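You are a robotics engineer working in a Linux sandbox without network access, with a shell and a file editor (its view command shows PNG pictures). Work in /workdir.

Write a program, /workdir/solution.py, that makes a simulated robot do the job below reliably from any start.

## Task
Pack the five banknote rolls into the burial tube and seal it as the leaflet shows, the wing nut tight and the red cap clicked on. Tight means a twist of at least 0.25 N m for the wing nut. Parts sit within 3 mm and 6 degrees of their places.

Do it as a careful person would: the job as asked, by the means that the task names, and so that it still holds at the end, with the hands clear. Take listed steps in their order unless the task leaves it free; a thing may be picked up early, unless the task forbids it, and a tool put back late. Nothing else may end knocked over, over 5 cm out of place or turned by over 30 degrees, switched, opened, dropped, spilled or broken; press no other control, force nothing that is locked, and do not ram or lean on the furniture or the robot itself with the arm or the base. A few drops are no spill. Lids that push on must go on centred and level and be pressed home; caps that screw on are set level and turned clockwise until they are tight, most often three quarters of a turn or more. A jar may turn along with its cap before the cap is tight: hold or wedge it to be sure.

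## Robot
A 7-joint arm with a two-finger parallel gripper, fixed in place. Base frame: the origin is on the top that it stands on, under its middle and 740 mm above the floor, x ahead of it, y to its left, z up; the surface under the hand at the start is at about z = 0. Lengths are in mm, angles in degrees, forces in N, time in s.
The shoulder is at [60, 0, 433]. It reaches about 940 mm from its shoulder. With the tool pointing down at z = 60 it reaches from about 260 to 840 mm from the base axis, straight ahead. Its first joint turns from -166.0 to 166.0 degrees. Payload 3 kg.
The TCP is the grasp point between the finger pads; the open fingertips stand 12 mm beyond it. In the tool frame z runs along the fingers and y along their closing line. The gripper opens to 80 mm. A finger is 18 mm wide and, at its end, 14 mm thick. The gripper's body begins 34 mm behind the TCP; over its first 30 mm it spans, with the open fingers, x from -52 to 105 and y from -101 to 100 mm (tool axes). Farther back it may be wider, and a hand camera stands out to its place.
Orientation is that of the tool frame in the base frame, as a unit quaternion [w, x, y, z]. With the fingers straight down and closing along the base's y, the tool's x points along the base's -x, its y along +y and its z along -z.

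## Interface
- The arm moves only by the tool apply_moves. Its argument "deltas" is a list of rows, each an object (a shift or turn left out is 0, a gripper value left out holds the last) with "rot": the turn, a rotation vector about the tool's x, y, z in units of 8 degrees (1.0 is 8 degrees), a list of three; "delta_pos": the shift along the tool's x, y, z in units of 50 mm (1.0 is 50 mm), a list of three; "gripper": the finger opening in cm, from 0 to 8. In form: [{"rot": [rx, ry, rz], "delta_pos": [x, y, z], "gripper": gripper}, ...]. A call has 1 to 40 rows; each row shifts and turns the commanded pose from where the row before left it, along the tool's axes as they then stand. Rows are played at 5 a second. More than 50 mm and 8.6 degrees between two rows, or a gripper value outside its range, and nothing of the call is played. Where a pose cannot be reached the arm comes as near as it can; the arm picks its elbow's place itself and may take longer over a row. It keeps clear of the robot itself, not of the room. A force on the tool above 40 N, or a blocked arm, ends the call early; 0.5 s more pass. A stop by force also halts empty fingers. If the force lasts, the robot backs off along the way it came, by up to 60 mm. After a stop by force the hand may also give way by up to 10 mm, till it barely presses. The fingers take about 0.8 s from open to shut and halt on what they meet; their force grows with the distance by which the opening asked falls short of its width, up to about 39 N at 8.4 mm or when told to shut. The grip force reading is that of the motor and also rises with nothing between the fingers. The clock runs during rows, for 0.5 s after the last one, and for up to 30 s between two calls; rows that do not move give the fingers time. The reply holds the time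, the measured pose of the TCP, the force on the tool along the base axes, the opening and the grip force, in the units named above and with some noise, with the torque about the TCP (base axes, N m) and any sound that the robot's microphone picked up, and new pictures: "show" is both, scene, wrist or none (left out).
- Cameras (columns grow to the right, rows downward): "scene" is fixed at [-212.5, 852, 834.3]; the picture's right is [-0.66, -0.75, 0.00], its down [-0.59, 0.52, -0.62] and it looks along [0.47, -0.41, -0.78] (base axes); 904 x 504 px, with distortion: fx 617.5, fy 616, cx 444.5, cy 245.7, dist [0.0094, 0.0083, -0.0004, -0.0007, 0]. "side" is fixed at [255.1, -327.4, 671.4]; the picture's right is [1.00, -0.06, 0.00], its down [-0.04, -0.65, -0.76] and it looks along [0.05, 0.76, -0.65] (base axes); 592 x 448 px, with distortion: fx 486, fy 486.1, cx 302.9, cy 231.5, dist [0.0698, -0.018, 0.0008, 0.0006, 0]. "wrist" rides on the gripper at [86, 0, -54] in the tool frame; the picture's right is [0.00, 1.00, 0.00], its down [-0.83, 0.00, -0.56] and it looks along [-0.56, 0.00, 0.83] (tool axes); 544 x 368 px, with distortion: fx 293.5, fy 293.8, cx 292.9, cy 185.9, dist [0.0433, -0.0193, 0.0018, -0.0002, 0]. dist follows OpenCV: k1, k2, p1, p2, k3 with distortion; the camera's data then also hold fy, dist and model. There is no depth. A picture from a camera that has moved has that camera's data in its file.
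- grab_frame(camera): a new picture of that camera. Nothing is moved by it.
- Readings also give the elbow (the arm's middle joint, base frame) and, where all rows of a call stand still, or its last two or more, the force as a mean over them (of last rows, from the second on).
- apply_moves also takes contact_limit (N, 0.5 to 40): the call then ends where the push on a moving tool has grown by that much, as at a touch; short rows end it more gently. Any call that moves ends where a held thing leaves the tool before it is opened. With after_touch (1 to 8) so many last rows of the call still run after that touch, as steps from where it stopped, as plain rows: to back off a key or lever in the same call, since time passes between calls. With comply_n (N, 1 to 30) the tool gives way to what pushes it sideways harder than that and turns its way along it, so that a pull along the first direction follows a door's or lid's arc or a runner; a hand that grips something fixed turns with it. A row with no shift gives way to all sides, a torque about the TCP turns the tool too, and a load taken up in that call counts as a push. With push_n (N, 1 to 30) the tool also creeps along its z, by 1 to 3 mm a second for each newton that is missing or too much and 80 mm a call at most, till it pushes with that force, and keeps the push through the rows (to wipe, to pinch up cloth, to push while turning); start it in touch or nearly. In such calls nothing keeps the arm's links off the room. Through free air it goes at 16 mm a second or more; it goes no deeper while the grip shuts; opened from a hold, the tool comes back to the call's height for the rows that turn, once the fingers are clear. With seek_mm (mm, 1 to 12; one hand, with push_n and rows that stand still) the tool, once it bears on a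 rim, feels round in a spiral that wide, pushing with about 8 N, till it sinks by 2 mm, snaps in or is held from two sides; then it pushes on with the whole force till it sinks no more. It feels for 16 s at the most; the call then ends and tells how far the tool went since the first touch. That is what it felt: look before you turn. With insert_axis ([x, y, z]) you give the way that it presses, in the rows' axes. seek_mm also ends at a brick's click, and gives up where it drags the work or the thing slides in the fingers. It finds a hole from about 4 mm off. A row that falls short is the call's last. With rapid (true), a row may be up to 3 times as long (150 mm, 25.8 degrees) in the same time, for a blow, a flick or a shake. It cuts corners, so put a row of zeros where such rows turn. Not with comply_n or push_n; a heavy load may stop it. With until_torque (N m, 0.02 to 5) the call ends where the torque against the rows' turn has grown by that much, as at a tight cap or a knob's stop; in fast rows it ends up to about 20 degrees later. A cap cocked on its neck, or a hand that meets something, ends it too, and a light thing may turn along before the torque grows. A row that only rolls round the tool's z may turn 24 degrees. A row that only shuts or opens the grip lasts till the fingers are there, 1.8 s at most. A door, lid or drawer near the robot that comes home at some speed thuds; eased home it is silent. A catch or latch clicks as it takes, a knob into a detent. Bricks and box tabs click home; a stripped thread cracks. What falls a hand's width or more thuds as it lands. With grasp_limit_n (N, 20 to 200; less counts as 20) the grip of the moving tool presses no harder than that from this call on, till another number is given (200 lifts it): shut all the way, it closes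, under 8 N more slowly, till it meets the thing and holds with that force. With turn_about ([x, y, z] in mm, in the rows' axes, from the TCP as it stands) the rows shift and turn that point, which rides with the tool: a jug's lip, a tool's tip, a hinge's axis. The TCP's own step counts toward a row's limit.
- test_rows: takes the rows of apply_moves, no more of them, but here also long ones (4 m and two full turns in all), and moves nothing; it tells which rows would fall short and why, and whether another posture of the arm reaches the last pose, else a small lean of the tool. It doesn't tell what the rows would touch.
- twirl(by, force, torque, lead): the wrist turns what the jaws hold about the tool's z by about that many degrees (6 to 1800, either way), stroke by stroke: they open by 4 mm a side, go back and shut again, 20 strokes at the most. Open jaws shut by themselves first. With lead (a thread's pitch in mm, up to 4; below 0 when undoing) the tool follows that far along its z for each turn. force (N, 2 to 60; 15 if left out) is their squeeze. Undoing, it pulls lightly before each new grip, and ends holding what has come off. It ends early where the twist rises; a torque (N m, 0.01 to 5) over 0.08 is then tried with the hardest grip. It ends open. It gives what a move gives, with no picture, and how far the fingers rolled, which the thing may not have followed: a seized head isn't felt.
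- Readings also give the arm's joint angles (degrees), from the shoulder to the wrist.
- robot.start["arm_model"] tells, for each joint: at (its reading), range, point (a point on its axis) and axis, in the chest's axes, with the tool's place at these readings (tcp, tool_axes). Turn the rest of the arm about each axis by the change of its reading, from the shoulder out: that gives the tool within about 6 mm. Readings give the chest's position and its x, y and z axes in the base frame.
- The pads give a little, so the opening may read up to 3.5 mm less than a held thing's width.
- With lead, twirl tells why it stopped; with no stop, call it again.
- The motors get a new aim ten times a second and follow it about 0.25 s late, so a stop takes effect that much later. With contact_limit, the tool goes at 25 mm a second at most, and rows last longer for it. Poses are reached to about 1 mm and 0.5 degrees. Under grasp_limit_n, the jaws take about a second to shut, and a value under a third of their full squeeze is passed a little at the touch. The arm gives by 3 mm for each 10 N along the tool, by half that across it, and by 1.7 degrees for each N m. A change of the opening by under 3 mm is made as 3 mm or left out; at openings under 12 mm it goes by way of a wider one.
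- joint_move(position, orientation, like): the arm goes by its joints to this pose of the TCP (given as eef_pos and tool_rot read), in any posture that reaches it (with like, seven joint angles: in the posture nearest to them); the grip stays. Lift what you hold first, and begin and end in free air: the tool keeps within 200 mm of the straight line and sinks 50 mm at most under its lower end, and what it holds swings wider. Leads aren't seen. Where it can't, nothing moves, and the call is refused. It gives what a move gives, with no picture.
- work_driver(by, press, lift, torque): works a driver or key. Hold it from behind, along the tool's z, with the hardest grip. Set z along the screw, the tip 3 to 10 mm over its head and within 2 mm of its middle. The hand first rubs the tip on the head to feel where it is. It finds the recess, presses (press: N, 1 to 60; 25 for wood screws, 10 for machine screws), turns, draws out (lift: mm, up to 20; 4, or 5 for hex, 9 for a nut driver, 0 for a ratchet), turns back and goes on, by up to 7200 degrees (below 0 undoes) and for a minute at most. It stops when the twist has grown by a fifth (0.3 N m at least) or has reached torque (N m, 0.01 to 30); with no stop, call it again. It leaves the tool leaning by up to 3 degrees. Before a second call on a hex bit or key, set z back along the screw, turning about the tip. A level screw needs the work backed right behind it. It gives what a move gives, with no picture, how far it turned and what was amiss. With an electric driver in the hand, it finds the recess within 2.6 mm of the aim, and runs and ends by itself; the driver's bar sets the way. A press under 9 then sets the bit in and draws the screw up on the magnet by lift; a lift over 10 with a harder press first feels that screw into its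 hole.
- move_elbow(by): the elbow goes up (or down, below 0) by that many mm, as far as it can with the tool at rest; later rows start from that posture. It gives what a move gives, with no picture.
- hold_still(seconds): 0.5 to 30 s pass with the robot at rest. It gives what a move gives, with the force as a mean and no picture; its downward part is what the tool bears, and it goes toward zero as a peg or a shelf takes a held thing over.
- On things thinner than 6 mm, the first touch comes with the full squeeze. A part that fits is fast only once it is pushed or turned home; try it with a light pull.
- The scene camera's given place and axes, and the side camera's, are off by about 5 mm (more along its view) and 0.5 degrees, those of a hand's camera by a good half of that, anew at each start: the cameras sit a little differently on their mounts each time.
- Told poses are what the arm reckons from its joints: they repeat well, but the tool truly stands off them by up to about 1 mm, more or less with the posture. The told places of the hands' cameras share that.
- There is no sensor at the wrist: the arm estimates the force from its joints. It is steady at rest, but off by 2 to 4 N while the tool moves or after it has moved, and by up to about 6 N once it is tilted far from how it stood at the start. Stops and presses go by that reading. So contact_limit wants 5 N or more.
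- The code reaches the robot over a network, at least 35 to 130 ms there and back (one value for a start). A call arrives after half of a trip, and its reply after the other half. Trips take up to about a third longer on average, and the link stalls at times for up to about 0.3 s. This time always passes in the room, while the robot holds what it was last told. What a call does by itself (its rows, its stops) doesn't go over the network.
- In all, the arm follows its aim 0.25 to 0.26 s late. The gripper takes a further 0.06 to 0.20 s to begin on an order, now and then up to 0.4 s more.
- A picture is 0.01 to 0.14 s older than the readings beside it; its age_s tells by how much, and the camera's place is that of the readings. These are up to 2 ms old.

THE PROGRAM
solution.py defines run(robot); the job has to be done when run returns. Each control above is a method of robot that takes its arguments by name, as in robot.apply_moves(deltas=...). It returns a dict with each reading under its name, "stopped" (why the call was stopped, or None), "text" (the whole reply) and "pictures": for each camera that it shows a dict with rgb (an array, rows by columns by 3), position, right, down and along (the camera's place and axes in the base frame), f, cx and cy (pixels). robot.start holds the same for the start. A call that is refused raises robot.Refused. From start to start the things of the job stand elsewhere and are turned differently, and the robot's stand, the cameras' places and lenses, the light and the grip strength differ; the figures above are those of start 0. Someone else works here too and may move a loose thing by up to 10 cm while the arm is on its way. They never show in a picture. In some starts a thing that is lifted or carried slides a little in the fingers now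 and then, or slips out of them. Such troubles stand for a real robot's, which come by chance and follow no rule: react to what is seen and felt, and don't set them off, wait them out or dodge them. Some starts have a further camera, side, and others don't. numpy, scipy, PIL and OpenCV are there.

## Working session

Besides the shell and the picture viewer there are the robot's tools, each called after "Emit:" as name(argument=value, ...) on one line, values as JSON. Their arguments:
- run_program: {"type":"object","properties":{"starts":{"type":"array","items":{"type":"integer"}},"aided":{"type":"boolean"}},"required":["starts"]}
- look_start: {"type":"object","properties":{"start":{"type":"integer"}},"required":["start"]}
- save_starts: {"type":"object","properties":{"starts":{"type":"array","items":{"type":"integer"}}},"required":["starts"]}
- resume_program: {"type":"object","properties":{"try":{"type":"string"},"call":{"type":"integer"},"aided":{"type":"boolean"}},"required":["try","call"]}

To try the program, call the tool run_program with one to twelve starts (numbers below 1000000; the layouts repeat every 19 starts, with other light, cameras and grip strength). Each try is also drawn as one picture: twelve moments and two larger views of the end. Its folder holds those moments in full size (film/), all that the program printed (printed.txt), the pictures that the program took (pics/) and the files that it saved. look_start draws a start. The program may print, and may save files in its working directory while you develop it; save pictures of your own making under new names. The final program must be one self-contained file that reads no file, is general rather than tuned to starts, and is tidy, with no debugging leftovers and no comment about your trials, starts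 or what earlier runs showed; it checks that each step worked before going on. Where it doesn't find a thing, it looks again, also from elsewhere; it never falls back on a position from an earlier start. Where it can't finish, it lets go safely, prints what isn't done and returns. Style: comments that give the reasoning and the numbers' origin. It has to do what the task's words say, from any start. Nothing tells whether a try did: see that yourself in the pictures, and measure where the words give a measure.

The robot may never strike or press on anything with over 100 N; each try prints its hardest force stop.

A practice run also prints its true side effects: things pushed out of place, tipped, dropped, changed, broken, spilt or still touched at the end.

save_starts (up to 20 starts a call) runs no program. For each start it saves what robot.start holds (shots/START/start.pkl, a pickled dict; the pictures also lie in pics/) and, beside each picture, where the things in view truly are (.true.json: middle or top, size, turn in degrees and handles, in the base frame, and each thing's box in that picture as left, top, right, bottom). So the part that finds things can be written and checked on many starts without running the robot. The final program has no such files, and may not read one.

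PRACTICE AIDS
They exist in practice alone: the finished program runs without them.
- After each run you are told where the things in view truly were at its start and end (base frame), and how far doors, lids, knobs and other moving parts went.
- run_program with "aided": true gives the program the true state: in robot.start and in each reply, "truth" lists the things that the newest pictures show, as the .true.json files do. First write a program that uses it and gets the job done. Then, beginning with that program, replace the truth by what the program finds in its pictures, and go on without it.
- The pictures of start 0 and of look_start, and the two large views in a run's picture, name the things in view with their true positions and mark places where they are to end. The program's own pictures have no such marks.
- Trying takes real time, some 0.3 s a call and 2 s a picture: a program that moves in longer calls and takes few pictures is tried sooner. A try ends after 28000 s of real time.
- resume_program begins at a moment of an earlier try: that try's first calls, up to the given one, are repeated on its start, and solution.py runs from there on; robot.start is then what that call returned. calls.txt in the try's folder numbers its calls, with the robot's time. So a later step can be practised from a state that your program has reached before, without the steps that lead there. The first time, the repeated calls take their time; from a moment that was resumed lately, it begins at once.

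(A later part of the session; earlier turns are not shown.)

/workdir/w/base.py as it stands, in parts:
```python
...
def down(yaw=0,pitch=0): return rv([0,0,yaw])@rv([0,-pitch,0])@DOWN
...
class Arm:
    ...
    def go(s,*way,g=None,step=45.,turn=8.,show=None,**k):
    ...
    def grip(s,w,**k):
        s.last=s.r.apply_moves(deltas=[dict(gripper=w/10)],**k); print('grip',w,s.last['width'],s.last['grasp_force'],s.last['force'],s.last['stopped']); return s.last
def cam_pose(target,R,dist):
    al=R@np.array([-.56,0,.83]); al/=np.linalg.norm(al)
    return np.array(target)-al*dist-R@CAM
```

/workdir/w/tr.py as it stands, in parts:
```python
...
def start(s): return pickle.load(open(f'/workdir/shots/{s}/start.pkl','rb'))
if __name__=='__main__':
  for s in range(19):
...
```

Emit:
run_program(starts=[4])

```text
start 4: the program ran to its end; ended at 20 s after 15 calls; force stops 0; side effects: none; picture: runs/002_start4/film.png
truly, at the start (base frame, mm): seal ring middle [388.0, 160.0, 17.0], turned -90.0 degrees; drying puck middle [226.0, -51.0, 15.0], turned 175.0 degrees; roll carrier middle [240.0, 170.0, 32.0], turned -90.0 degrees; orange banknote roll middle [286.0, 392.0, 12.0], turned -8.0 degrees; orange banknote roll middle [373.0, 295.0, 41.0], turned -90.0 degrees; orange banknote roll middle [318.0, 295.0, 41.0], turned -90.0 degrees; orange banknote roll middle [361.0, 349.0, 41.0], turned -147.0 degrees; orange banknote roll middle [377.0, 398.0, 12.0], turned 2.0 degrees; drain pipe middle [375.0, -185.0, 63.0], turned 9.0 degrees; tube lid middle [240.0, -175.0, 24.0], turned -90.0 degrees; sealing washer middle [387.0, -295.0, 13.0], turned -113.0 degrees; wing nut middle [495.0, -330.0, 9.0], turned 85.0 degrees; rod cap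 middle [209.0, -385.0, 7.0], turned -1.0 degrees; burial tube leaflet middle [583.0, 0.0, 133.0], turned -90.0 degrees; tube foot middle [348.0, 0.0, 101.0], turned -90.0 degrees; green parts board middle [318.0, 0.0, 8.0], turned -90.0 degrees
truly, at the end (base frame, mm): seal ring middle [388.0, 160.0, 17.0], turned -90.0 degrees; drying puck middle [226.0, -51.0, 15.0], turned 175.0 degrees; roll carrier middle [240.0, 170.0, 32.0], turned -90.0 degrees; orange banknote roll middle [286.0, 392.0, 12.0], turned -8.0 degrees; orange banknote roll middle [373.0, 295.0, 41.0], turned -90.0 degrees; orange banknote roll middle [318.0, 295.0, 41.0], turned -90.0 degrees; orange banknote roll middle [361.0, 349.0, 41.0], turned -147.0 degrees; orange banknote roll middle [377.0, 398.0, 12.0], turned 2.0 degrees; drain pipe middle [375.0, -185.0, 63.0], turned 9.0 degrees; tube lid middle [240.0, -175.0, 24.0], turned -90.0 degrees; sealing washer middle [387.0, -295.0, 13.0], turned -113.0 degrees; wing nut middle [495.0, -330.0, 9.0], turned 85.0 degrees; rod cap middle [209.0, -385.0, 7.0], turned -1.0 degrees; burial tube leaflet middle [583.0, 0.0, 133.0], turned -90.0 degrees; tube foot middle [348.0, 0.0, 101.0], turned -90.0 degrees; green parts board middle [318.0, 0.0, 8.0], turned -90.0 degrees
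.174, 0.001, 0.985, 0.002]
force: [-1.2, -1.6, -0.2]
torque: [0.01, -0.28, 0.41]
width: 79.9
grasp_force: 0.0
joint angles: [2.3, -18.1, -3.5, 171.4, -4.0, 6.7, 2.6]
elbow: [40.0, -6.1, 759.2]
joints allow a turn about the tool's z of: [170.0, -260.0]
chest position: [-0.0, 0.0, 432.9]
chest axes: [[1.0, 0.0, 0.0], [0.0, 1.0, 0.0], [0.0, 0.0, 1.0]]
dict_keys(['stopped', 'text', 'clock', 'eef_pos', 'tool_rot', 'force', 'torque', 'width', 'grasp_force', 'joint angles', 'elbow', "joints allow a turn about the tool's z of", 'chest position', 'chest axes', 'pictures'])
go [610.9 150.  268.5] err [ 0.3 -0.4  0. ] [ 0.13  0.19 -0.09] F [0.1, -0.4, 0.0] w 79.9 0.2 t 4.1 q [1.7, 13.6, 11.4, 134.6, -28.3, 14.3, 38.8]
go [610.9  50.  268.5] err [ 0.1 -0.8 -0.3] [0.34 0.08 0.06] F [-0.3, -0.3, -0.5] w 79.9 0.1 t 5.2 q [-11.3, 11.4, 14.2, 139.3, -18.3, 10.2, 19.6]
go [610.9 -50.  268.5] err [-0.5 -0.2  0.1] [ 0.25  0.08 -0.07] F [-1.2, -1.0, -0.2] w 79.9 0.1 t 7.1 q [-26.1, 11.4, 19.5, 139.9, -6.3, 9.6, -1.5]
go [ 610.9 -150.   268.5] err [-0.4  0.5 -0.3] [0.23 0.08 0.04] F [0.2, -1.2, -0.4] w 79.9 0.1 t 8.3 q [-39.8, 14.3, 23.8, 136.0, 2.5, 12.0, -20.0]
go [ 555.  -150.   191.7] err [ 0.3 -0.3 -0.3] [ 0.25  0.08 -0.07] F [0.1, -1.1, 0.6] w 79.9 0.0 t 10.2 q [-40.2, 20.6, 21.3, 144.7, 1.1, -2.6, -22.4]
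go [555.  -50.  191.7] err [-0.5 -0.8 -0.3] [ 0.15 -0.04 -0.21] F [0.6, -0.1, 0.2] w 79.9 0.1 t 11.3 q [-15.3, 17.6, 9.7, 148.9, 5.8, -6.1, -12.3]
go [555.   50.  191.7] err [ 0.6 -0.7 -0. ] [ 0.15  0.08 -0.21] F [-0.8, -1.6, -0.1] w 79.9 0.0 t 12.5 q [15.3, 17.7, -6.2, 148.5, 13.0, -6.0, -3.2]
go [555.  150.  191.7] err [ 0.7 -0.3 -0.1] [ 0.13  0.08 -0.09] F [-1.0, -0.9, 0.5] w 79.9 0.0 t 13.6 q [43.2, 21.1, -21.0, 144.2, 17.5, -2.4, 7.2]
go [501.4 150.  137.9] err [ 0.2 -1.2 -0.3] [ 0.12 -0.04 -0.11] F [-0.5, 0.0, 0.5] w 79.9 0.1 t 14.6 q [35.5, 23.4, -12.4, 144.3, 19.6, 8.6, 5.1]
go [501.4  50.  137.9] err [-0.  -0.1  0.3] [ 0.23 -0.04 -0.1 ] F [-0.7, 0.4, -0.1] w 79.9 0.1 t 15.8 q [18.9, 21.1, -8.1, 148.4, 20.6, 6.1, -8.8]
go [501.4 -50.  137.9] err [-0.2 -0.5  0.2] [ 0.23 -0.04 -0.1 ] F [-0.3, -0.8, 0.2] w 79.9 0.1 t 16.9 q [2.0, 20.9, -4.8, 148.3, 20.5, 6.2, -22.6]
go [ 501.4 -150.   137.9] err [-0.1 -0.1 -0.1] [ 0.23 -0.04 -0.1 ] F [-1.2, -1.3, -1.1] w 79.9 0.1 t 18.2 q [-12.2, 22.7, -3.7, 144.3, 19.4, 8.8, -34.5]
go [ 430. -150.  330.] err [-0.8  0.2 -0.6] [ 0.11 -0.11 -0.11] F [-0.2, -1.6, -0.2] w 79.9 0.1 t 19.7 q [-6.8, -17.5, -15.9, 153.5, -6.7, 43.5, -17.0]
```

```bash
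cd /workdir; ls runs/002_start4 runs/002_start4/*/; cat runs/002_start4/calls.txt | cut -c1-200 | head -5; python3 - <<'E'
import cv2,glob,numpy as np
f=sorted(glob.glob('runs/002_start4/pics/*wrist.png')); print(f)
ims=[cv2.rotate(cv2.imread(x),cv2.ROTATE_180) for x in f]
ims=ims[-13:]
cv2.imwrite('w/l0.png',cv2.resize(ims[0],None,fx=2.5,fy=2.5,interpolation=cv2.INTER_CUBIC))
P=ims[1:5]+ims[5:9][::-1]+ims[9:13]
for k in range(3):
    Q=[cv2.resize(p[50:330,90:410],None,fx=2.5,fy=2.5,interpolation=cv2.INTER_CUBIC) for p in P[4*k:4*k+4]]
    cv2.imwrite(f'w/l{k+1}.png',np.vstack([np.hstack(Q[:2]),np.hstack(Q[2:])]))
E
```

```text
runs/002_start4:
calls.txt
film
film.png
pics
printed.txt
solution.py

runs/002_start4/film/:
00_0s.png
01_0s.png
02_5s.png
03_5s.png
04_5s.png
05_11s.png
06_11s.png
07_17s.png
08_17s.png
09_17s.png
10_20s.png
11_20s.png

runs/002_start4/pics/:
000_scene.json
000_scene.png
000_side.json
000_side.png
000_wrist.json
000_wrist.png
002_wrist.json
002_wrist.png
003_wrist.json
003_wrist.png
004_wrist.json
004_wrist.png
006_wrist.json
006_wrist.png
007_wrist.json
007_wrist.png
008_wrist.json
008_wrist.png
009_wrist.json
009_wrist.png
011_wrist.json
011_wrist.png
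012_wrist.json
012_wrist.png
013_wrist.json
013_wrist.png
014_wrist.json
014_wrist.png
015_wrist.json
015_wrist.png
017_wrist.json
017_wrist.png
1 1.2 s apply_moves
2 2.3 s apply_moves
3 4.1 s apply_moves
4 5.2 s apply_moves
5 7.1 s apply_moves
['runs/002_start4/pics/000_wrist.png', 'runs/002_start4/pics/002_wrist.png', 'runs/002_start4/pics/003_wrist.png', 'runs/002_start4/pics/004_wrist.png', 'runs/002_start4/pics/006_wrist.png', 'runs/002_start4/pics/007_wrist.png', 'runs/002_start4/pics/008_wrist.png', 'runs/002_start4/pics/009_wrist.png', 'runs/002_start4/pics/011_wrist.png', 'runs/002_start4/pics/012_wrist.png', 'runs/002_start4/pics/013_wrist.png', 'runs/002_start4/pics/014_wrist.png', 'runs/002_start4/pics/015_wrist.png', 'runs/002_start4/pics/017_wrist.png']
```

View /workdir/w/l1.png

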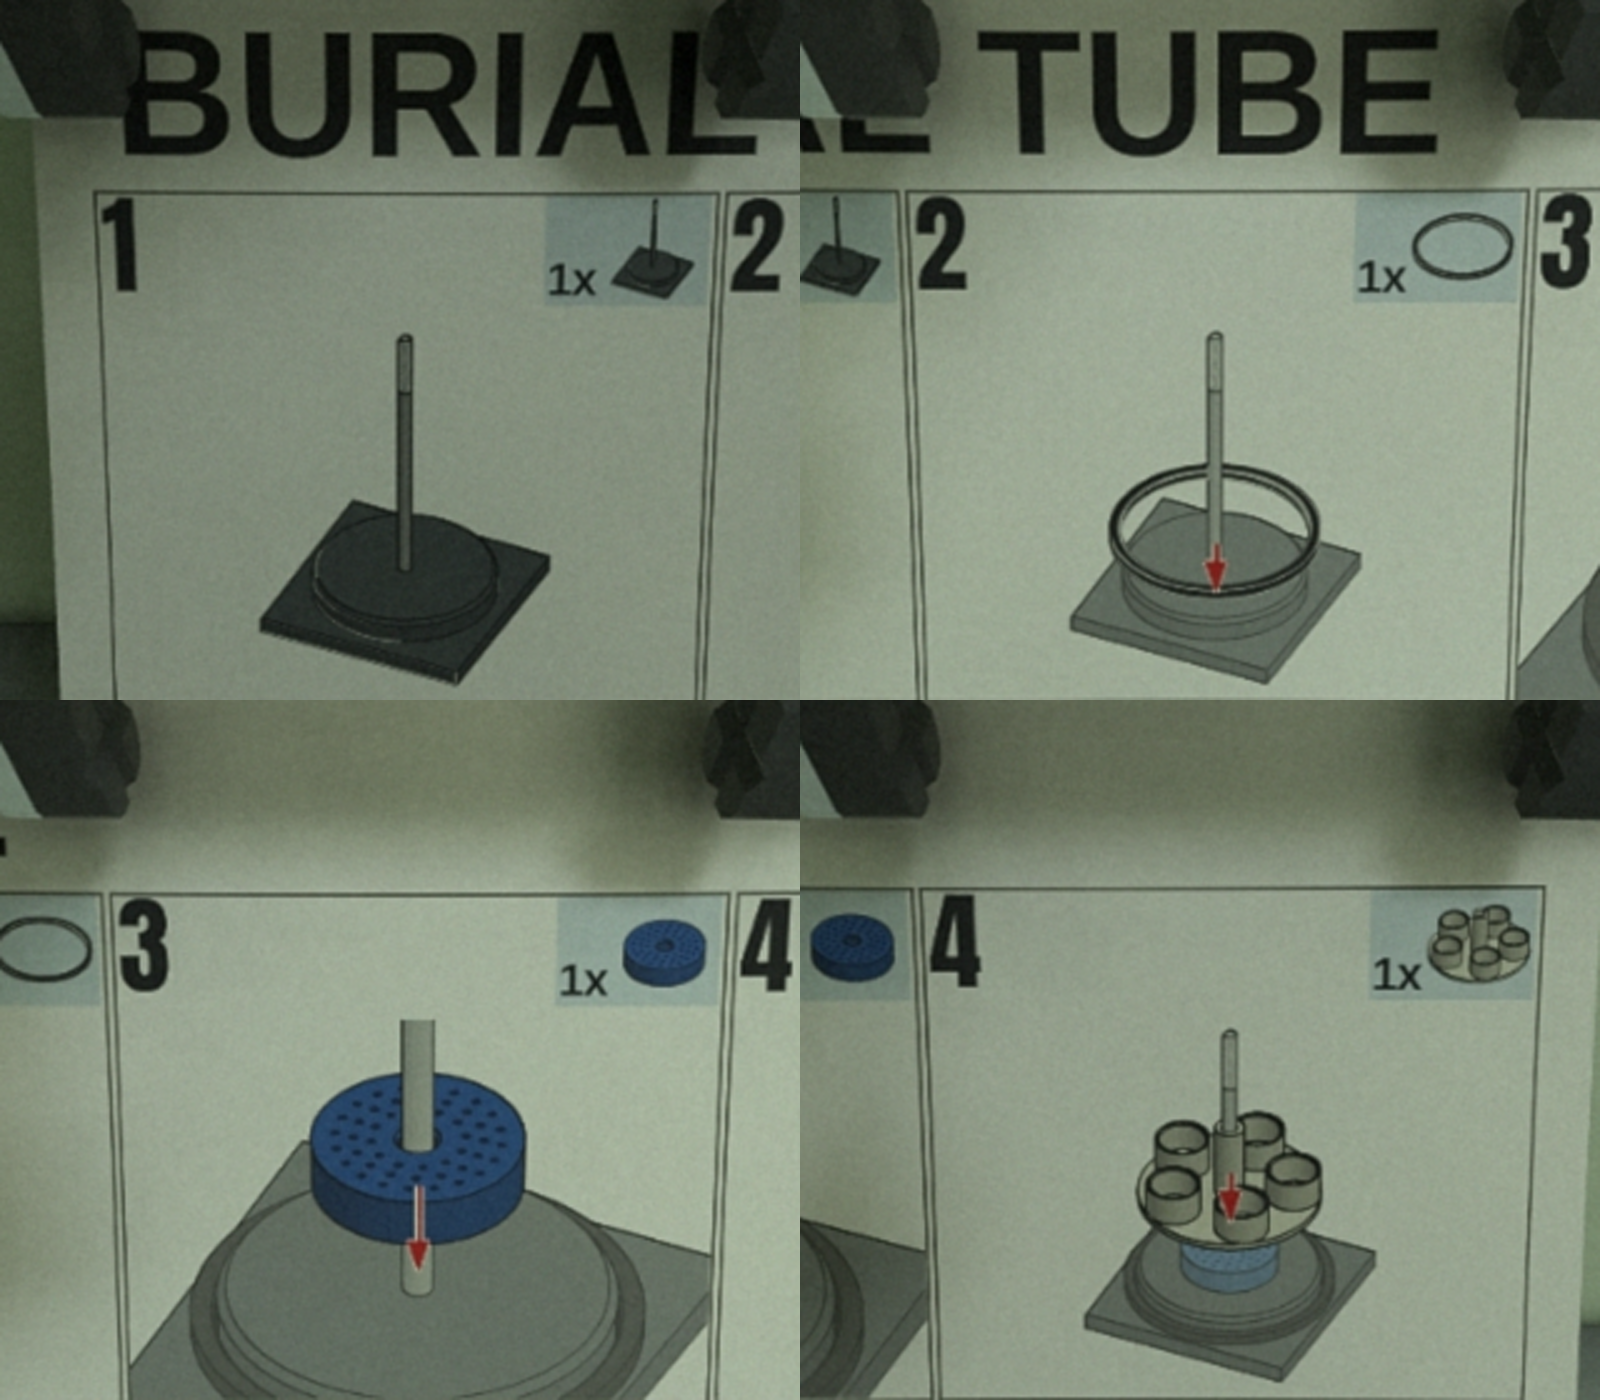

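View /workdir/w/l2.png

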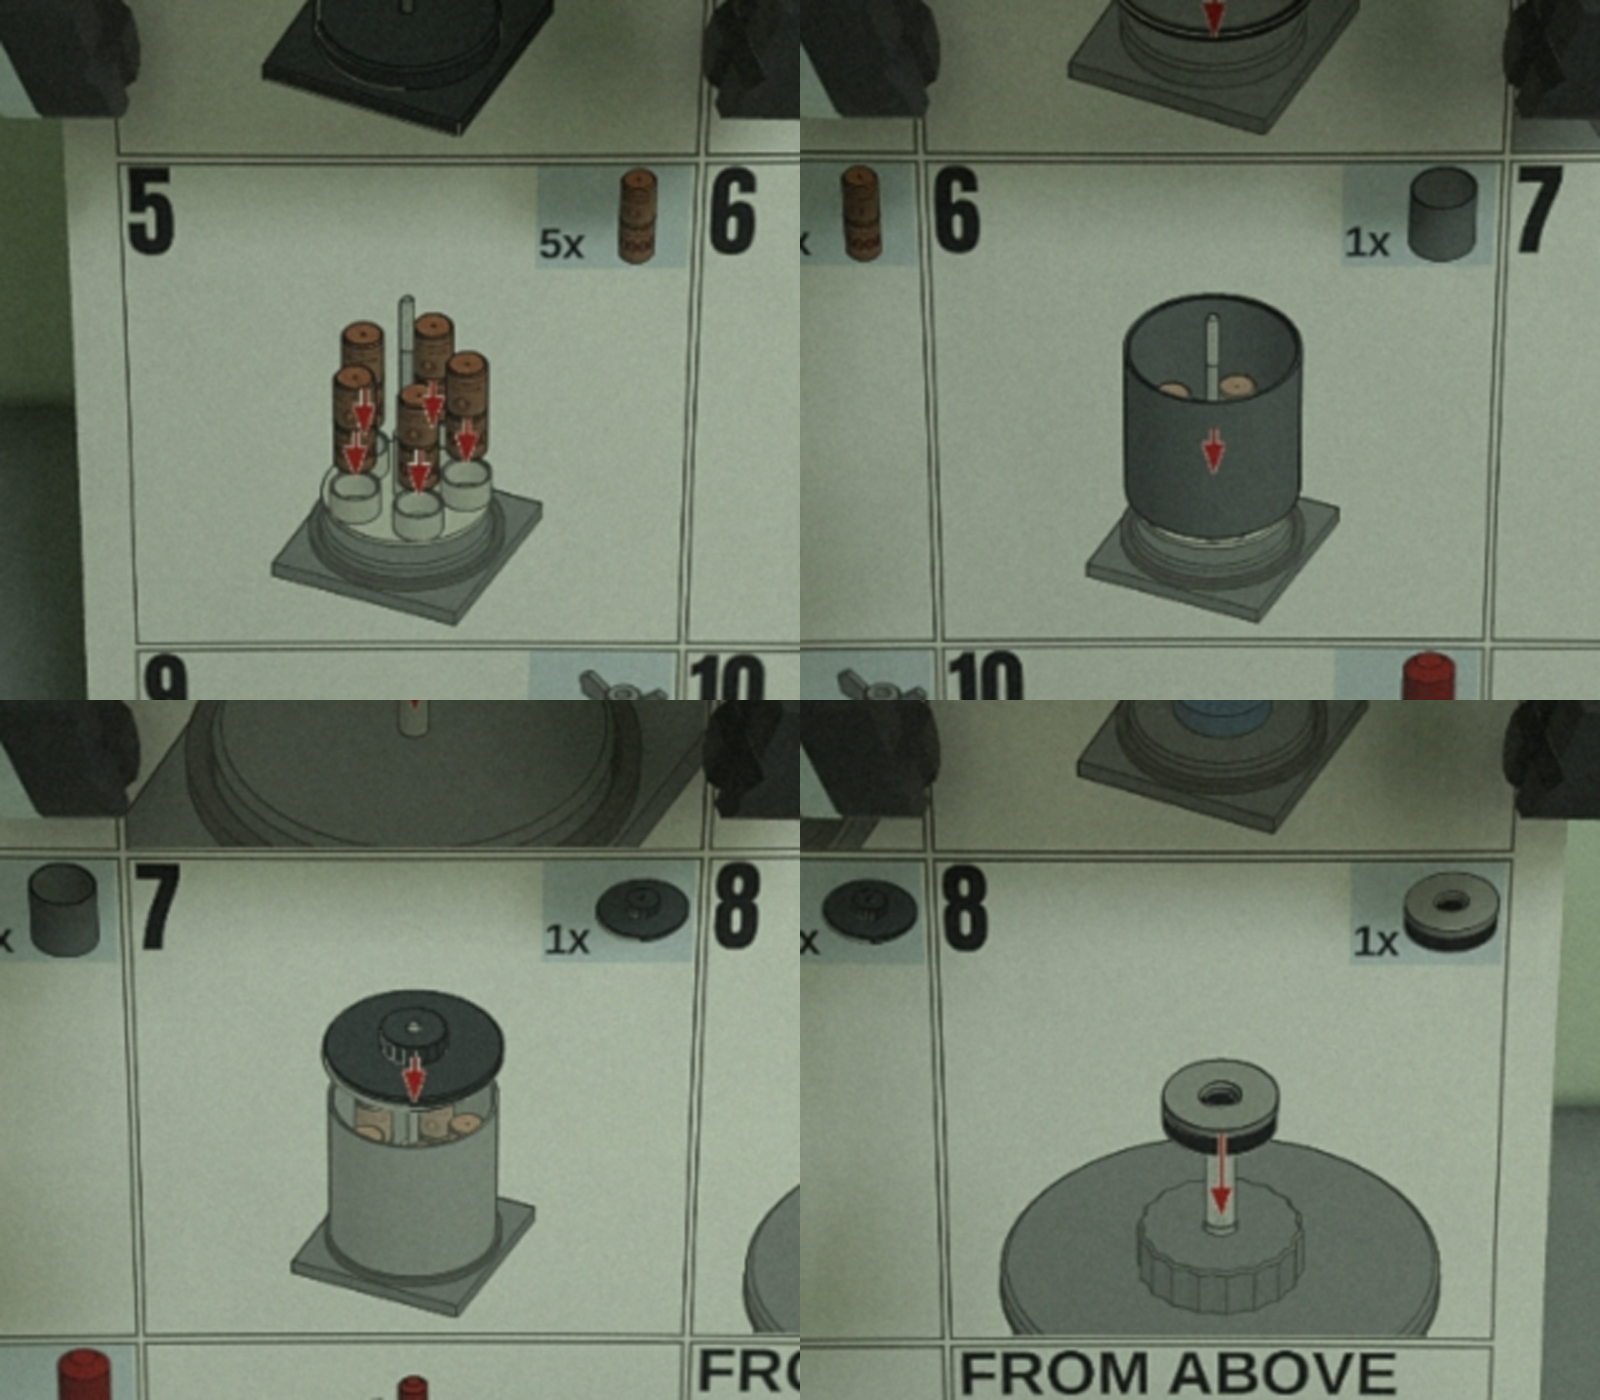

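View /workdir/w/l3.png

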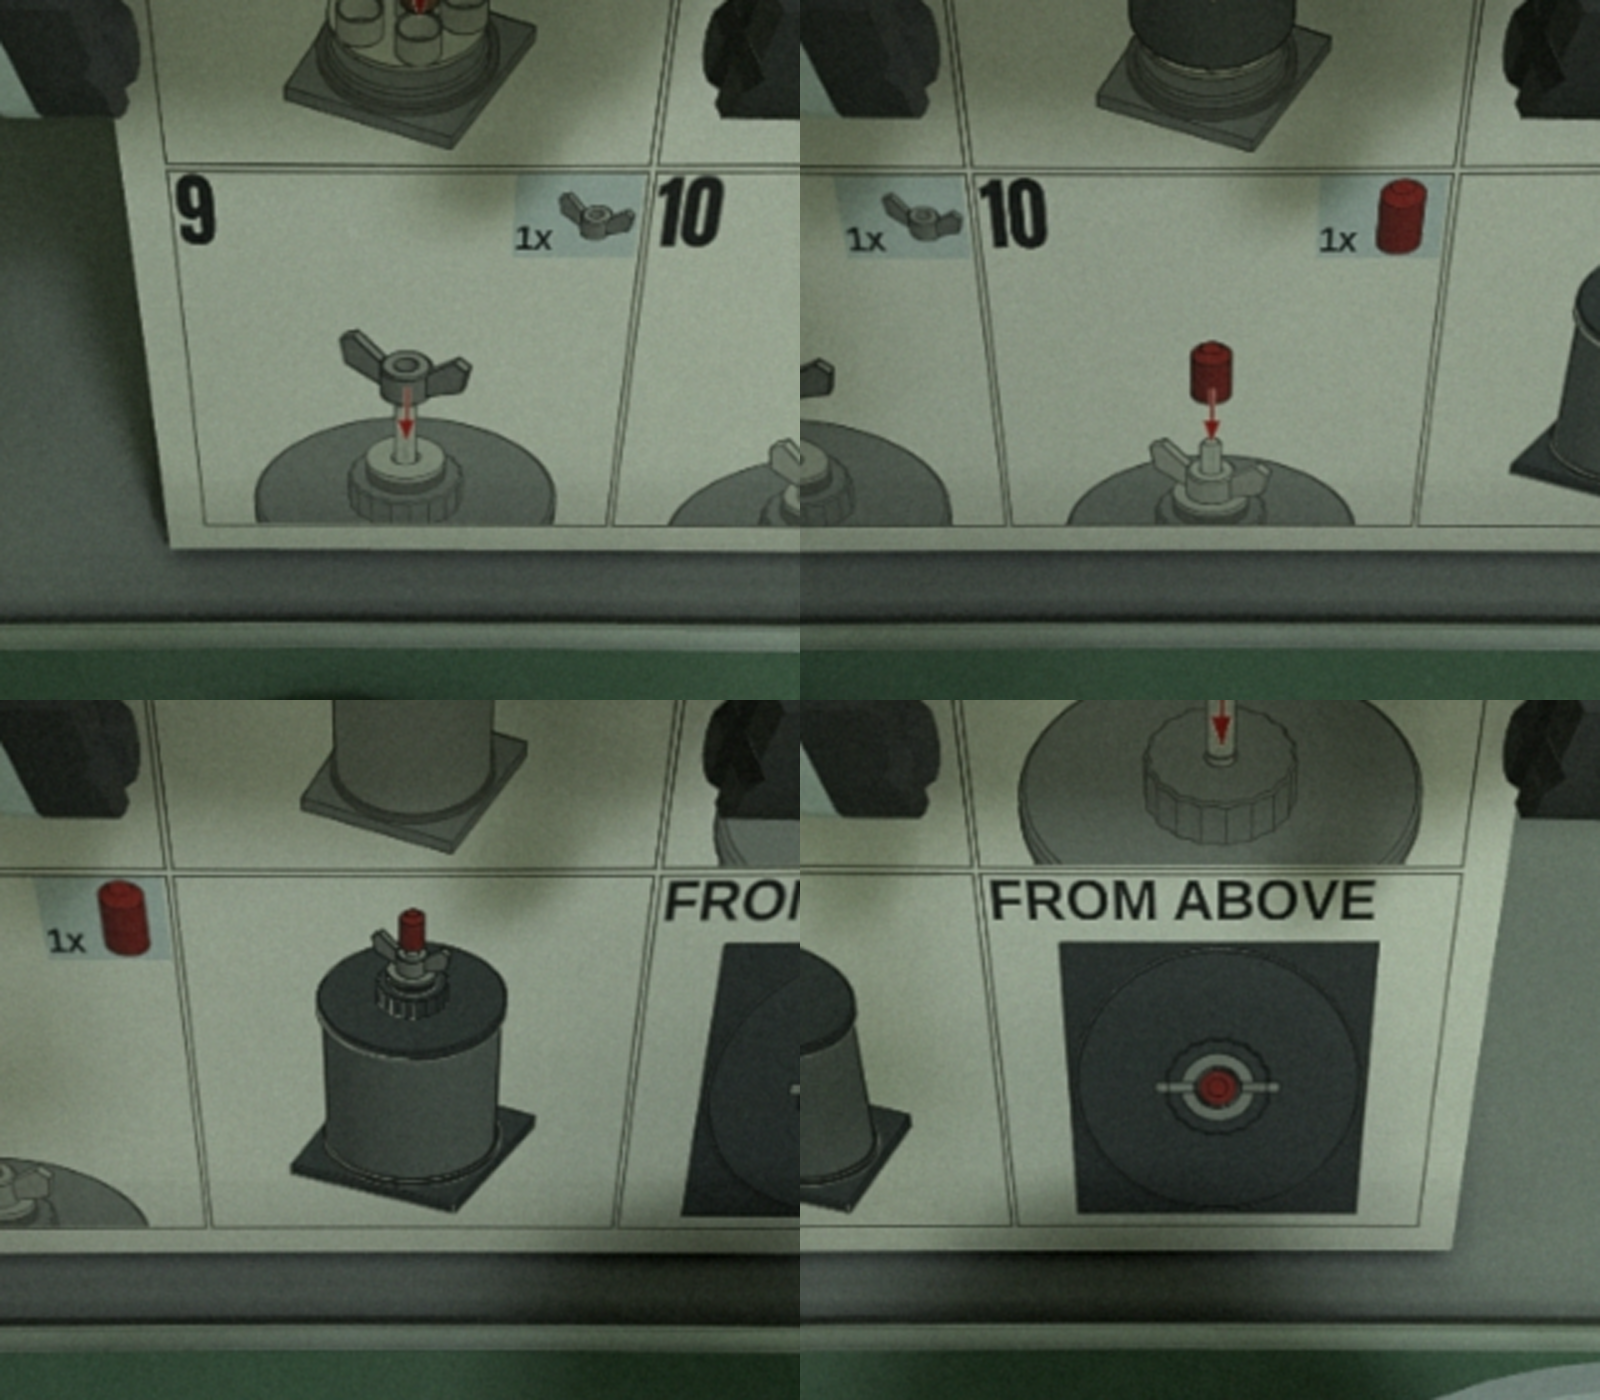

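```bash
cd /workdir; cat > w/e2.py <<'E'
def run(robot):
    a=Arm(robot)
    a.go(([430,0,330],down()))
    def look(t,yaw,pit,d,show='wrist'):
        R=down(yaw,pit); p=cam_pose(t,R,d)
        a.go((np.r_[a.p[:2],max(a.p[2],260)],None),(np.r_[p[:2],max(p[2],260)],R),(p,R),show=show)
    look([348,0,100],0,-34,300,'both')
    look([348,0,185],0,10,135,'both')
    look([348,0,30],60,0,230)
    look([388,160,17],0,-34,190)
    look([388,160,17],0,0,170)
    look([240,170,30],0,-34,190)
    look([240,170,30],60,0,190)
    look([226,-51,22],0,-34,190)
    look([240,-175,30],0,-34,200)
    look([240,-175,30],-60,0,190)
    look([375,-185,118],0,-34,190)
    look([387,-295,13],-60,-34,170)
    look([387,-295,13],-90,0,170)
    look([495,-330,9],-60,-34,150)
    look([495,-330,9],-90,0,150)
    look([495,-330,9],0,0,150)
    look([209,-385,7],-60,-34,150)
    look([209,-385,7],-90,0,150)
    look([209,-385,7],0,0,150)
    look([330,350,40],30,-34,230)
    look([330,350,40],90,0,200)
    a.go((np.r_[a.p[:2],300],None),([420,-250,200],down(0)))
    a.go(([420,-330,150],down(0)),show='scene'); robot.grab_frame(camera='side')
    a.go(([420,-330,150],down(-90)),show='scene'); robot.grab_frame(camera='side')
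    a.grip(30,show='wrist');a.grip(15,show='wrist');a.grip(0,show='both')
E
cat w/base.py w/e2.py > solution.py
```

```text
(no output)
```

Emit:
run_program(starts=[4])

```text
start 4: the program ran to its end; ended at 92 s after 30 calls; force stops 0; side effects: none; picture: runs/003_start4/film.png
truly, at the start (base frame, mm): seal ring middle [388.0, 160.0, 17.0], turned -90.0 degrees; drying puck middle [226.0, -51.0, 15.0], turned 175.0 degrees; roll carrier middle [240.0, 170.0, 32.0], turned -90.0 degrees; orange banknote roll middle [286.0, 392.0, 12.0], turned -8.0 degrees; orange banknote roll middle [373.0, 295.0, 41.0], turned -90.0 degrees; orange banknote roll middle [318.0, 295.0, 41.0], turned -90.0 degrees; orange banknote roll middle [361.0, 349.0, 41.0], turned -147.0 degrees; orange banknote roll middle [377.0, 398.0, 12.0], turned 2.0 degrees; drain pipe middle [375.0, -185.0, 63.0], turned 9.0 degrees; tube lid middle [240.0, -175.0, 24.0], turned -90.0 degrees; sealing washer middle [387.0, -295.0, 13.0], turned -113.0 degrees; wing nut middle [495.0, -330.0, 9.0], turned 85.0 degrees; rod cap middle [209.0, -385.0, 7.0], turned -1.0 degrees; burial tube leaflet middle [583.0, 0.0, 133.0], turned -90.0 degrees; tube foot middle [348.0, 0.0, 101.0], turned -90.0 degrees; green parts board middle [318.0, 0.0, 8.0], turned -90.0 degrees
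truly, at the end (base frame, mm): seal ring middle [388.0, 160.0, 17.0], turned -90.0 degrees; drying puck middle [226.0, -51.0, 15.0], turned 175.0 degrees; roll carrier middle [240.0, 170.0, 32.0], turned -90.0 degrees; orange banknote roll middle [286.0, 392.0, 12.0], turned -8.0 degrees; orange banknote roll middle [373.0, 295.0, 41.0], turned -90.0 degrees; orange banknote roll middle [318.0, 295.0, 41.0], turned -90.0 degrees; orange banknote roll middle [361.0, 349.0, 41.0], turned -147.0 degrees; orange banknote roll middle [377.0, 398.0, 12.0], turned 2.0 degrees; drain pipe middle [375.0, -185.0, 63.0], turned 9.0 degrees; tube lid middle [240.0, -175.0, 24.0], turned -90.0 degrees; sealing washer middle [387.0, -295.0, 13.0], turned -113.0 degrees; wing nut middle [495.0, -330.0, 9.0], turned 85.0 degrees; rod cap middle [209.0, -385.0, 7.0], turned -1.0 degrees
1.5  16.4 228.1] [ -3.85   8.73 -13.  ] F [-0.9, -0.7, -0.7] w 79.9 0.1 t 33.2 q [-163.9, 98.9, 131.1, 172.6, -51.3, 113.1, 83.0]
go [ 416.1 -185.   215.1] err [-41.2 -21.  203.2] [ -4.04   9.07 -12.83] F [-0.9, -2.3, -0.1] w 79.9 0.0 t 36.4 q [-104.6, 67.6, 104.5, 117.2, -43.2, 130.5, 38.2]
go [ 407.5 -330.6   90.1] err [-92.4 -21.9 218.5] [ -4.12   9.03 -12.96] F [-1.8, -0.4, -0.4] w 79.9 0.1 t 39.5 q [-128.5, 69.7, 90.5, 116.7, -46.2, 106.1, 64.8]
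go [ 387.  -285.9   99.9] err [-80.3 -17.3 217.8] [ -3.98   9.02 -12.85] F [0.0, -1.8, 0.8] w 79.9 0.1 t 42.9 q [-148.8, 59.1, 105.4, 146.9, -63.6, 81.5, 101.3]
go [ 515.5 -365.6   66.1] err [-108.   -46.7  206.8] [ -4.22   8.62 -12.92] F [-0.3, 0.0, -0.3] w 79.9 0.1 t 46.5 q [-107.2, 69.7, 79.3, 94.0, -47.0, 104.9, 59.5]
go [ 495.  -332.1   79.3] err [-97.3 -41.6 207.1] [ -4.15   9.02 -13.01] F [-1.1, -0.9, -0.8] w 79.9 0.1 t 50.2 q [-124.5, 51.7, 86.6, 127.5, -63.4, 74.7, 99.3]
go [ 497.1 -330.    79.3] err [-97.6 -42.6 206.3] [ -4.14   8.85 -12.99] F [-0.2, -1.7, -0.7] w 79.9 0.2 t 55.3 q [-124.2, 69.8, 92.4, 126.3, -75.1, 89.3, 14.2]
go [ 229.5 -420.6   64.1] err [-109.9   20.5  252.6] [ -4.1    8.98 -12.81] F [-0.2, -0.8, -0.6] w 79.9 0.0 t 59.8 q [-155.5, 64.7, 93.5, 123.5, -51.7, 110.8, 43.9]
go [ 209.  -387.1   77.3] err [-99.8  24.3 253. ] [ -4.15   8.86 -13.01] F [-0.8, -0.5, -1.3] w 79.9 0.1 t 65.4 q [-122.5, -32.9, 47.5, 159.6, 20.1, 44.4, 8.8]
go [ 211.1 -385.    77.3] err [-99.7  24.4 251.8] [ -4.14   8.85 -12.76] F [-0.8, -1.1, -1.6] w 79.9 0.1 t 70.3 q [-99.3, -25.5, 22.2, 160.5, -0.5, 42.0, -65.8]
go [365.6 370.5 177.1] err [ 74.  -27.1 161.6] [ -4.19   9.35 -12.8 ] F [-0.8, -1.7, -1.1] w 79.9 0.2 t 75.9 q [-88.0, -65.6, 96.5, 91.3, 53.8, 126.3, -16.9]
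go [330.  324.1 151.8] err [ 61.3 -18.7 170.6] [ -4.39   8.94 -13.01] F [-0.3, -2.1, -0.6] w 79.9 0.0 t 79.3 q [-50.8, -59.3, 82.4, 132.6, 58.4, 84.0, -78.1]
go [ 420. -250.  200.] err [-58.3 -19.6 208.7] [ -4.25   8.85 -12.76] F [-0.4, -1.0, -0.1] w 79.9 0.1 t 84.2 q [-108.2, -47.2, 62.2, 141.0, 32.9, 71.8, -56.4]
go [ 420. -330.  150.] err [-83.9 -20.7 217.4] [ -4.14   8.85 -12.76] F [-0.4, -1.9, 0.3] w 79.9 0.1 t 85.5 q [-124.9, -37.1, 72.4, 138.7, 29.8, 60.5, -60.8]
go [ 420. -330.  150.] err [-84.2 -20.3 216.7] [ -4.31   8.7  -12.85] F [-0.2, -1.3, -1.3] w 79.9 0.1 t 88.6 q [-133.3, -57.8, 75.9, 136.7, 48.3, 72.7, 15.6]
grip 30 30.4 0.1 [-0.7, -0.9, -1.1] None
grip 15 15.2 0.1 [-0.6, -1.0, -1.2] None
grip 0 0.0 15.6 [-0.6, -1.0, -1.2] None
```

```bash
cd /workdir; head -14 runs/003_start4/printed.txt
```

```text
go [430.   0. 330.] err [-0.4 -0.8 -0.2] [ 0.23 -0.11  0.11] F [-0.7, -0.3, -0.2] w 79.9 0.1 t 1.2 q [3.8, -22.4, -4.2, 158.5, -2.0, 43.8, 1.2]
go [389.1   0.  307.1] err [0.1 0.  0.3] [-0.22 -0.17  0.07] F [0.0, -1.1, -0.5] w 79.9 0.0 t 3.1 q [4.2, -5.7, -4.2, 143.1, -0.5, 76.4, 0.4]
go [348.3   0.  243.9] err [ 1.3 -1.   1.6] [-0.21  1.98 -0.25] F [0.0, -1.4, 0.0] w 79.9 0.2 t 6.6 q [-53.4, -62.7, 79.0, 173.6, 82.4, 58.6, -49.4]
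go [326.7 -36.9 166.7] err [-1.2 -0.2  2.5] [ 0.19  1.96 -0.1 ] F [-0.5, -1.3, -0.3] w 79.9 0.1 t 9.6 q [-78.7, -40.9, 97.6, 169.3, 82.8, 41.8, -120.4]
go [429.1 160.  114.1] err [-2.9  0.2 -1.5] [0.25 1.89 0.04] F [-1.0, -1.4, 0.3] w 79.9 0.1 t 13.6 q [-94.3, -67.6, 114.5, 123.7, 65.4, 89.9, -26.1]
go [378.9 160.  103.9] err [-3.4  0.1  0.7] [-0.23  2.06 -0.23] F [0.0, -0.4, 0.3] w 79.9 0.0 t 16.8 q [-62.1, -70.0, 113.2, 150.7, 98.9, 63.0, -30.5]
go [281.1 170.  127.1] err [-2.6  0.2  4.3] [-0.03  2.25 -0.11] F [-0.6, -2.0, -0.3] w 79.9 0.0 t 19.7 q [-68.4, -59.0, 110.1, 148.4, 71.1, 86.1, -24.3]
go [229.9 152.4 133.5] err [ 13.3   3.9 131.9] [ -4.27   8.55 -12.91] F [-2.2, 0.2, -0.8] w 79.9 0.0 t 23.6 q [-94.9, 55.4, 117.0, 173.7, -50.4, 63.7, 27.0]
go [267.1 -51.  119.1] err [-34.8   0.6 144.3] [ -4.08   8.96 -12.94] F [-0.4, -1.4, -1.0] w 79.9 0.1 t 27.3 q [-124.7, 55.2, 101.4, 162.4, -40.6, 94.1, 43.4]
go [ 281.1 -175.   137.1] err [-58.8   1.7 153. ] [ -4.15   8.85 -12.8 ] F [-2.2, -1.7, -0.4] w 79.9 0.1 t 29.9 q [-135.3, 66.7, 101.1, 152.9, -52.0, 113.3, 32.8]
go [ 229.9 -157.4  133.5] err [-41.5  16.4 228.1] [ -3.85   8.73 -13.  ] F [-0.9, -0.7, -0.7] w 79.9 0.1 t 33.2 q [-163.9, 98.9, 131.1, 172.6, -51.3, 113.1, 83.0]
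go [ 416.1 -185.   215.1] err [-41.2 -21.  203.2] [ -4.04   9.07 -12.83] F [-0.9, -2.3, -0.1] w 79.9 0.0 t 36.4 q [-104.6, 67.6, 104.5, 117.2, -43.2, 130.5, 38.2]
go [ 407.5 -330.6   90.1] err [-92.4 -21.9 218.5] [ -4.12   9.03 -12.96] F [-1.8, -0.4, -0.4] w 79.9 0.1 t 39.5 q [-128.5, 69.7, 90.5, 116.7, -46.2, 106.1, 64.8]
go [ 387.  -285.9   99.9] err [-80.3 -17.3 217.8] [ -3.98   9.02 -12.85] F [0.0, -1.8, 0.8] w 79.9 0.1 t 42.9 q [-148.8, 59.1, 105.4, 146.9, -63.6, 81.5, 101.3]
```

```bash
cd /workdir; cat > w/mos.py <<'E'
import cv2,sys,glob,numpy as np
def mos(files,out,cols=3,sc=1.0,crop=None,gain=True):
    ims=[]
    for f in files:
        im=cv2.imread(f) if isinstance(f,str) else f
        if crop: im=im[crop[1]:crop[3],crop[0]:crop[2]]
        im=cv2.resize(im,None,fx=sc,fy=sc,interpolation=cv2.INTER_CUBIC)
        if gain: im=(255*(im/255.)**.7).astype(np.uint8)
        if isinstance(f,str): cv2.putText(im,f.split('/')[-1][:-4],(3,14),0,.5,(0,255,255),1)
        ims.append(im)
    h=max(i.shape[0] for i in ims); w=max(i.shape[1] for i in ims)
    rows=(len(ims)+cols-1)//cols
    M=np.zeros((rows*h,cols*w,3),np.uint8)
    for k,i in enumerate(ims): M[k//cols*h:k//cols*h+i.shape[0],k%cols*w:k%cols*w+i.shape[1]]=i
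    cv2.imwrite(out,M)
if __name__=='__main__':
    import argparse
    p=argparse.ArgumentParser(); p.add_argument('f',nargs='+'); p.add_argument('-c',type=int,default=3); p.add_argument('-s',type=float,default=1); p.add_argument('-o',default='/workdir/w/m.png'); p.add_argument('-r',type=int,nargs=4)
    a=p.parse_args(); mos(a.f,a.o,a.c,a.s,a.r)
E
ls runs/003_start4/pics/*.png | xargs -n1 basename | tr '\n' ' '; python3 w/mos.py $(ls runs/003_start4/pics/*wrist.png | sed -n '2,7p') -c 2 -s 1.5
```

```text
000_scene.png 000_side.png 000_wrist.png 002_scene.png 002_wrist.png 003_scene.png 003_wrist.png 004_wrist.png 005_wrist.png 007_wrist.png 008_wrist.png 010_wrist.png 011_wrist.png 013_wrist.png 014_wrist.png 016_wrist.png 017_wrist.png 019_wrist.png 020_wrist.png 022_wrist.png 023_wrist.png 025_wrist.png 026_wrist.png 028_wrist.png 029_wrist.png 031_wrist.png 034_scene.png 035_side.png 036_scene.png 037_side.png 038_wrist.png 039_wrist.png 040_scene.png 040_wrist.png 
```

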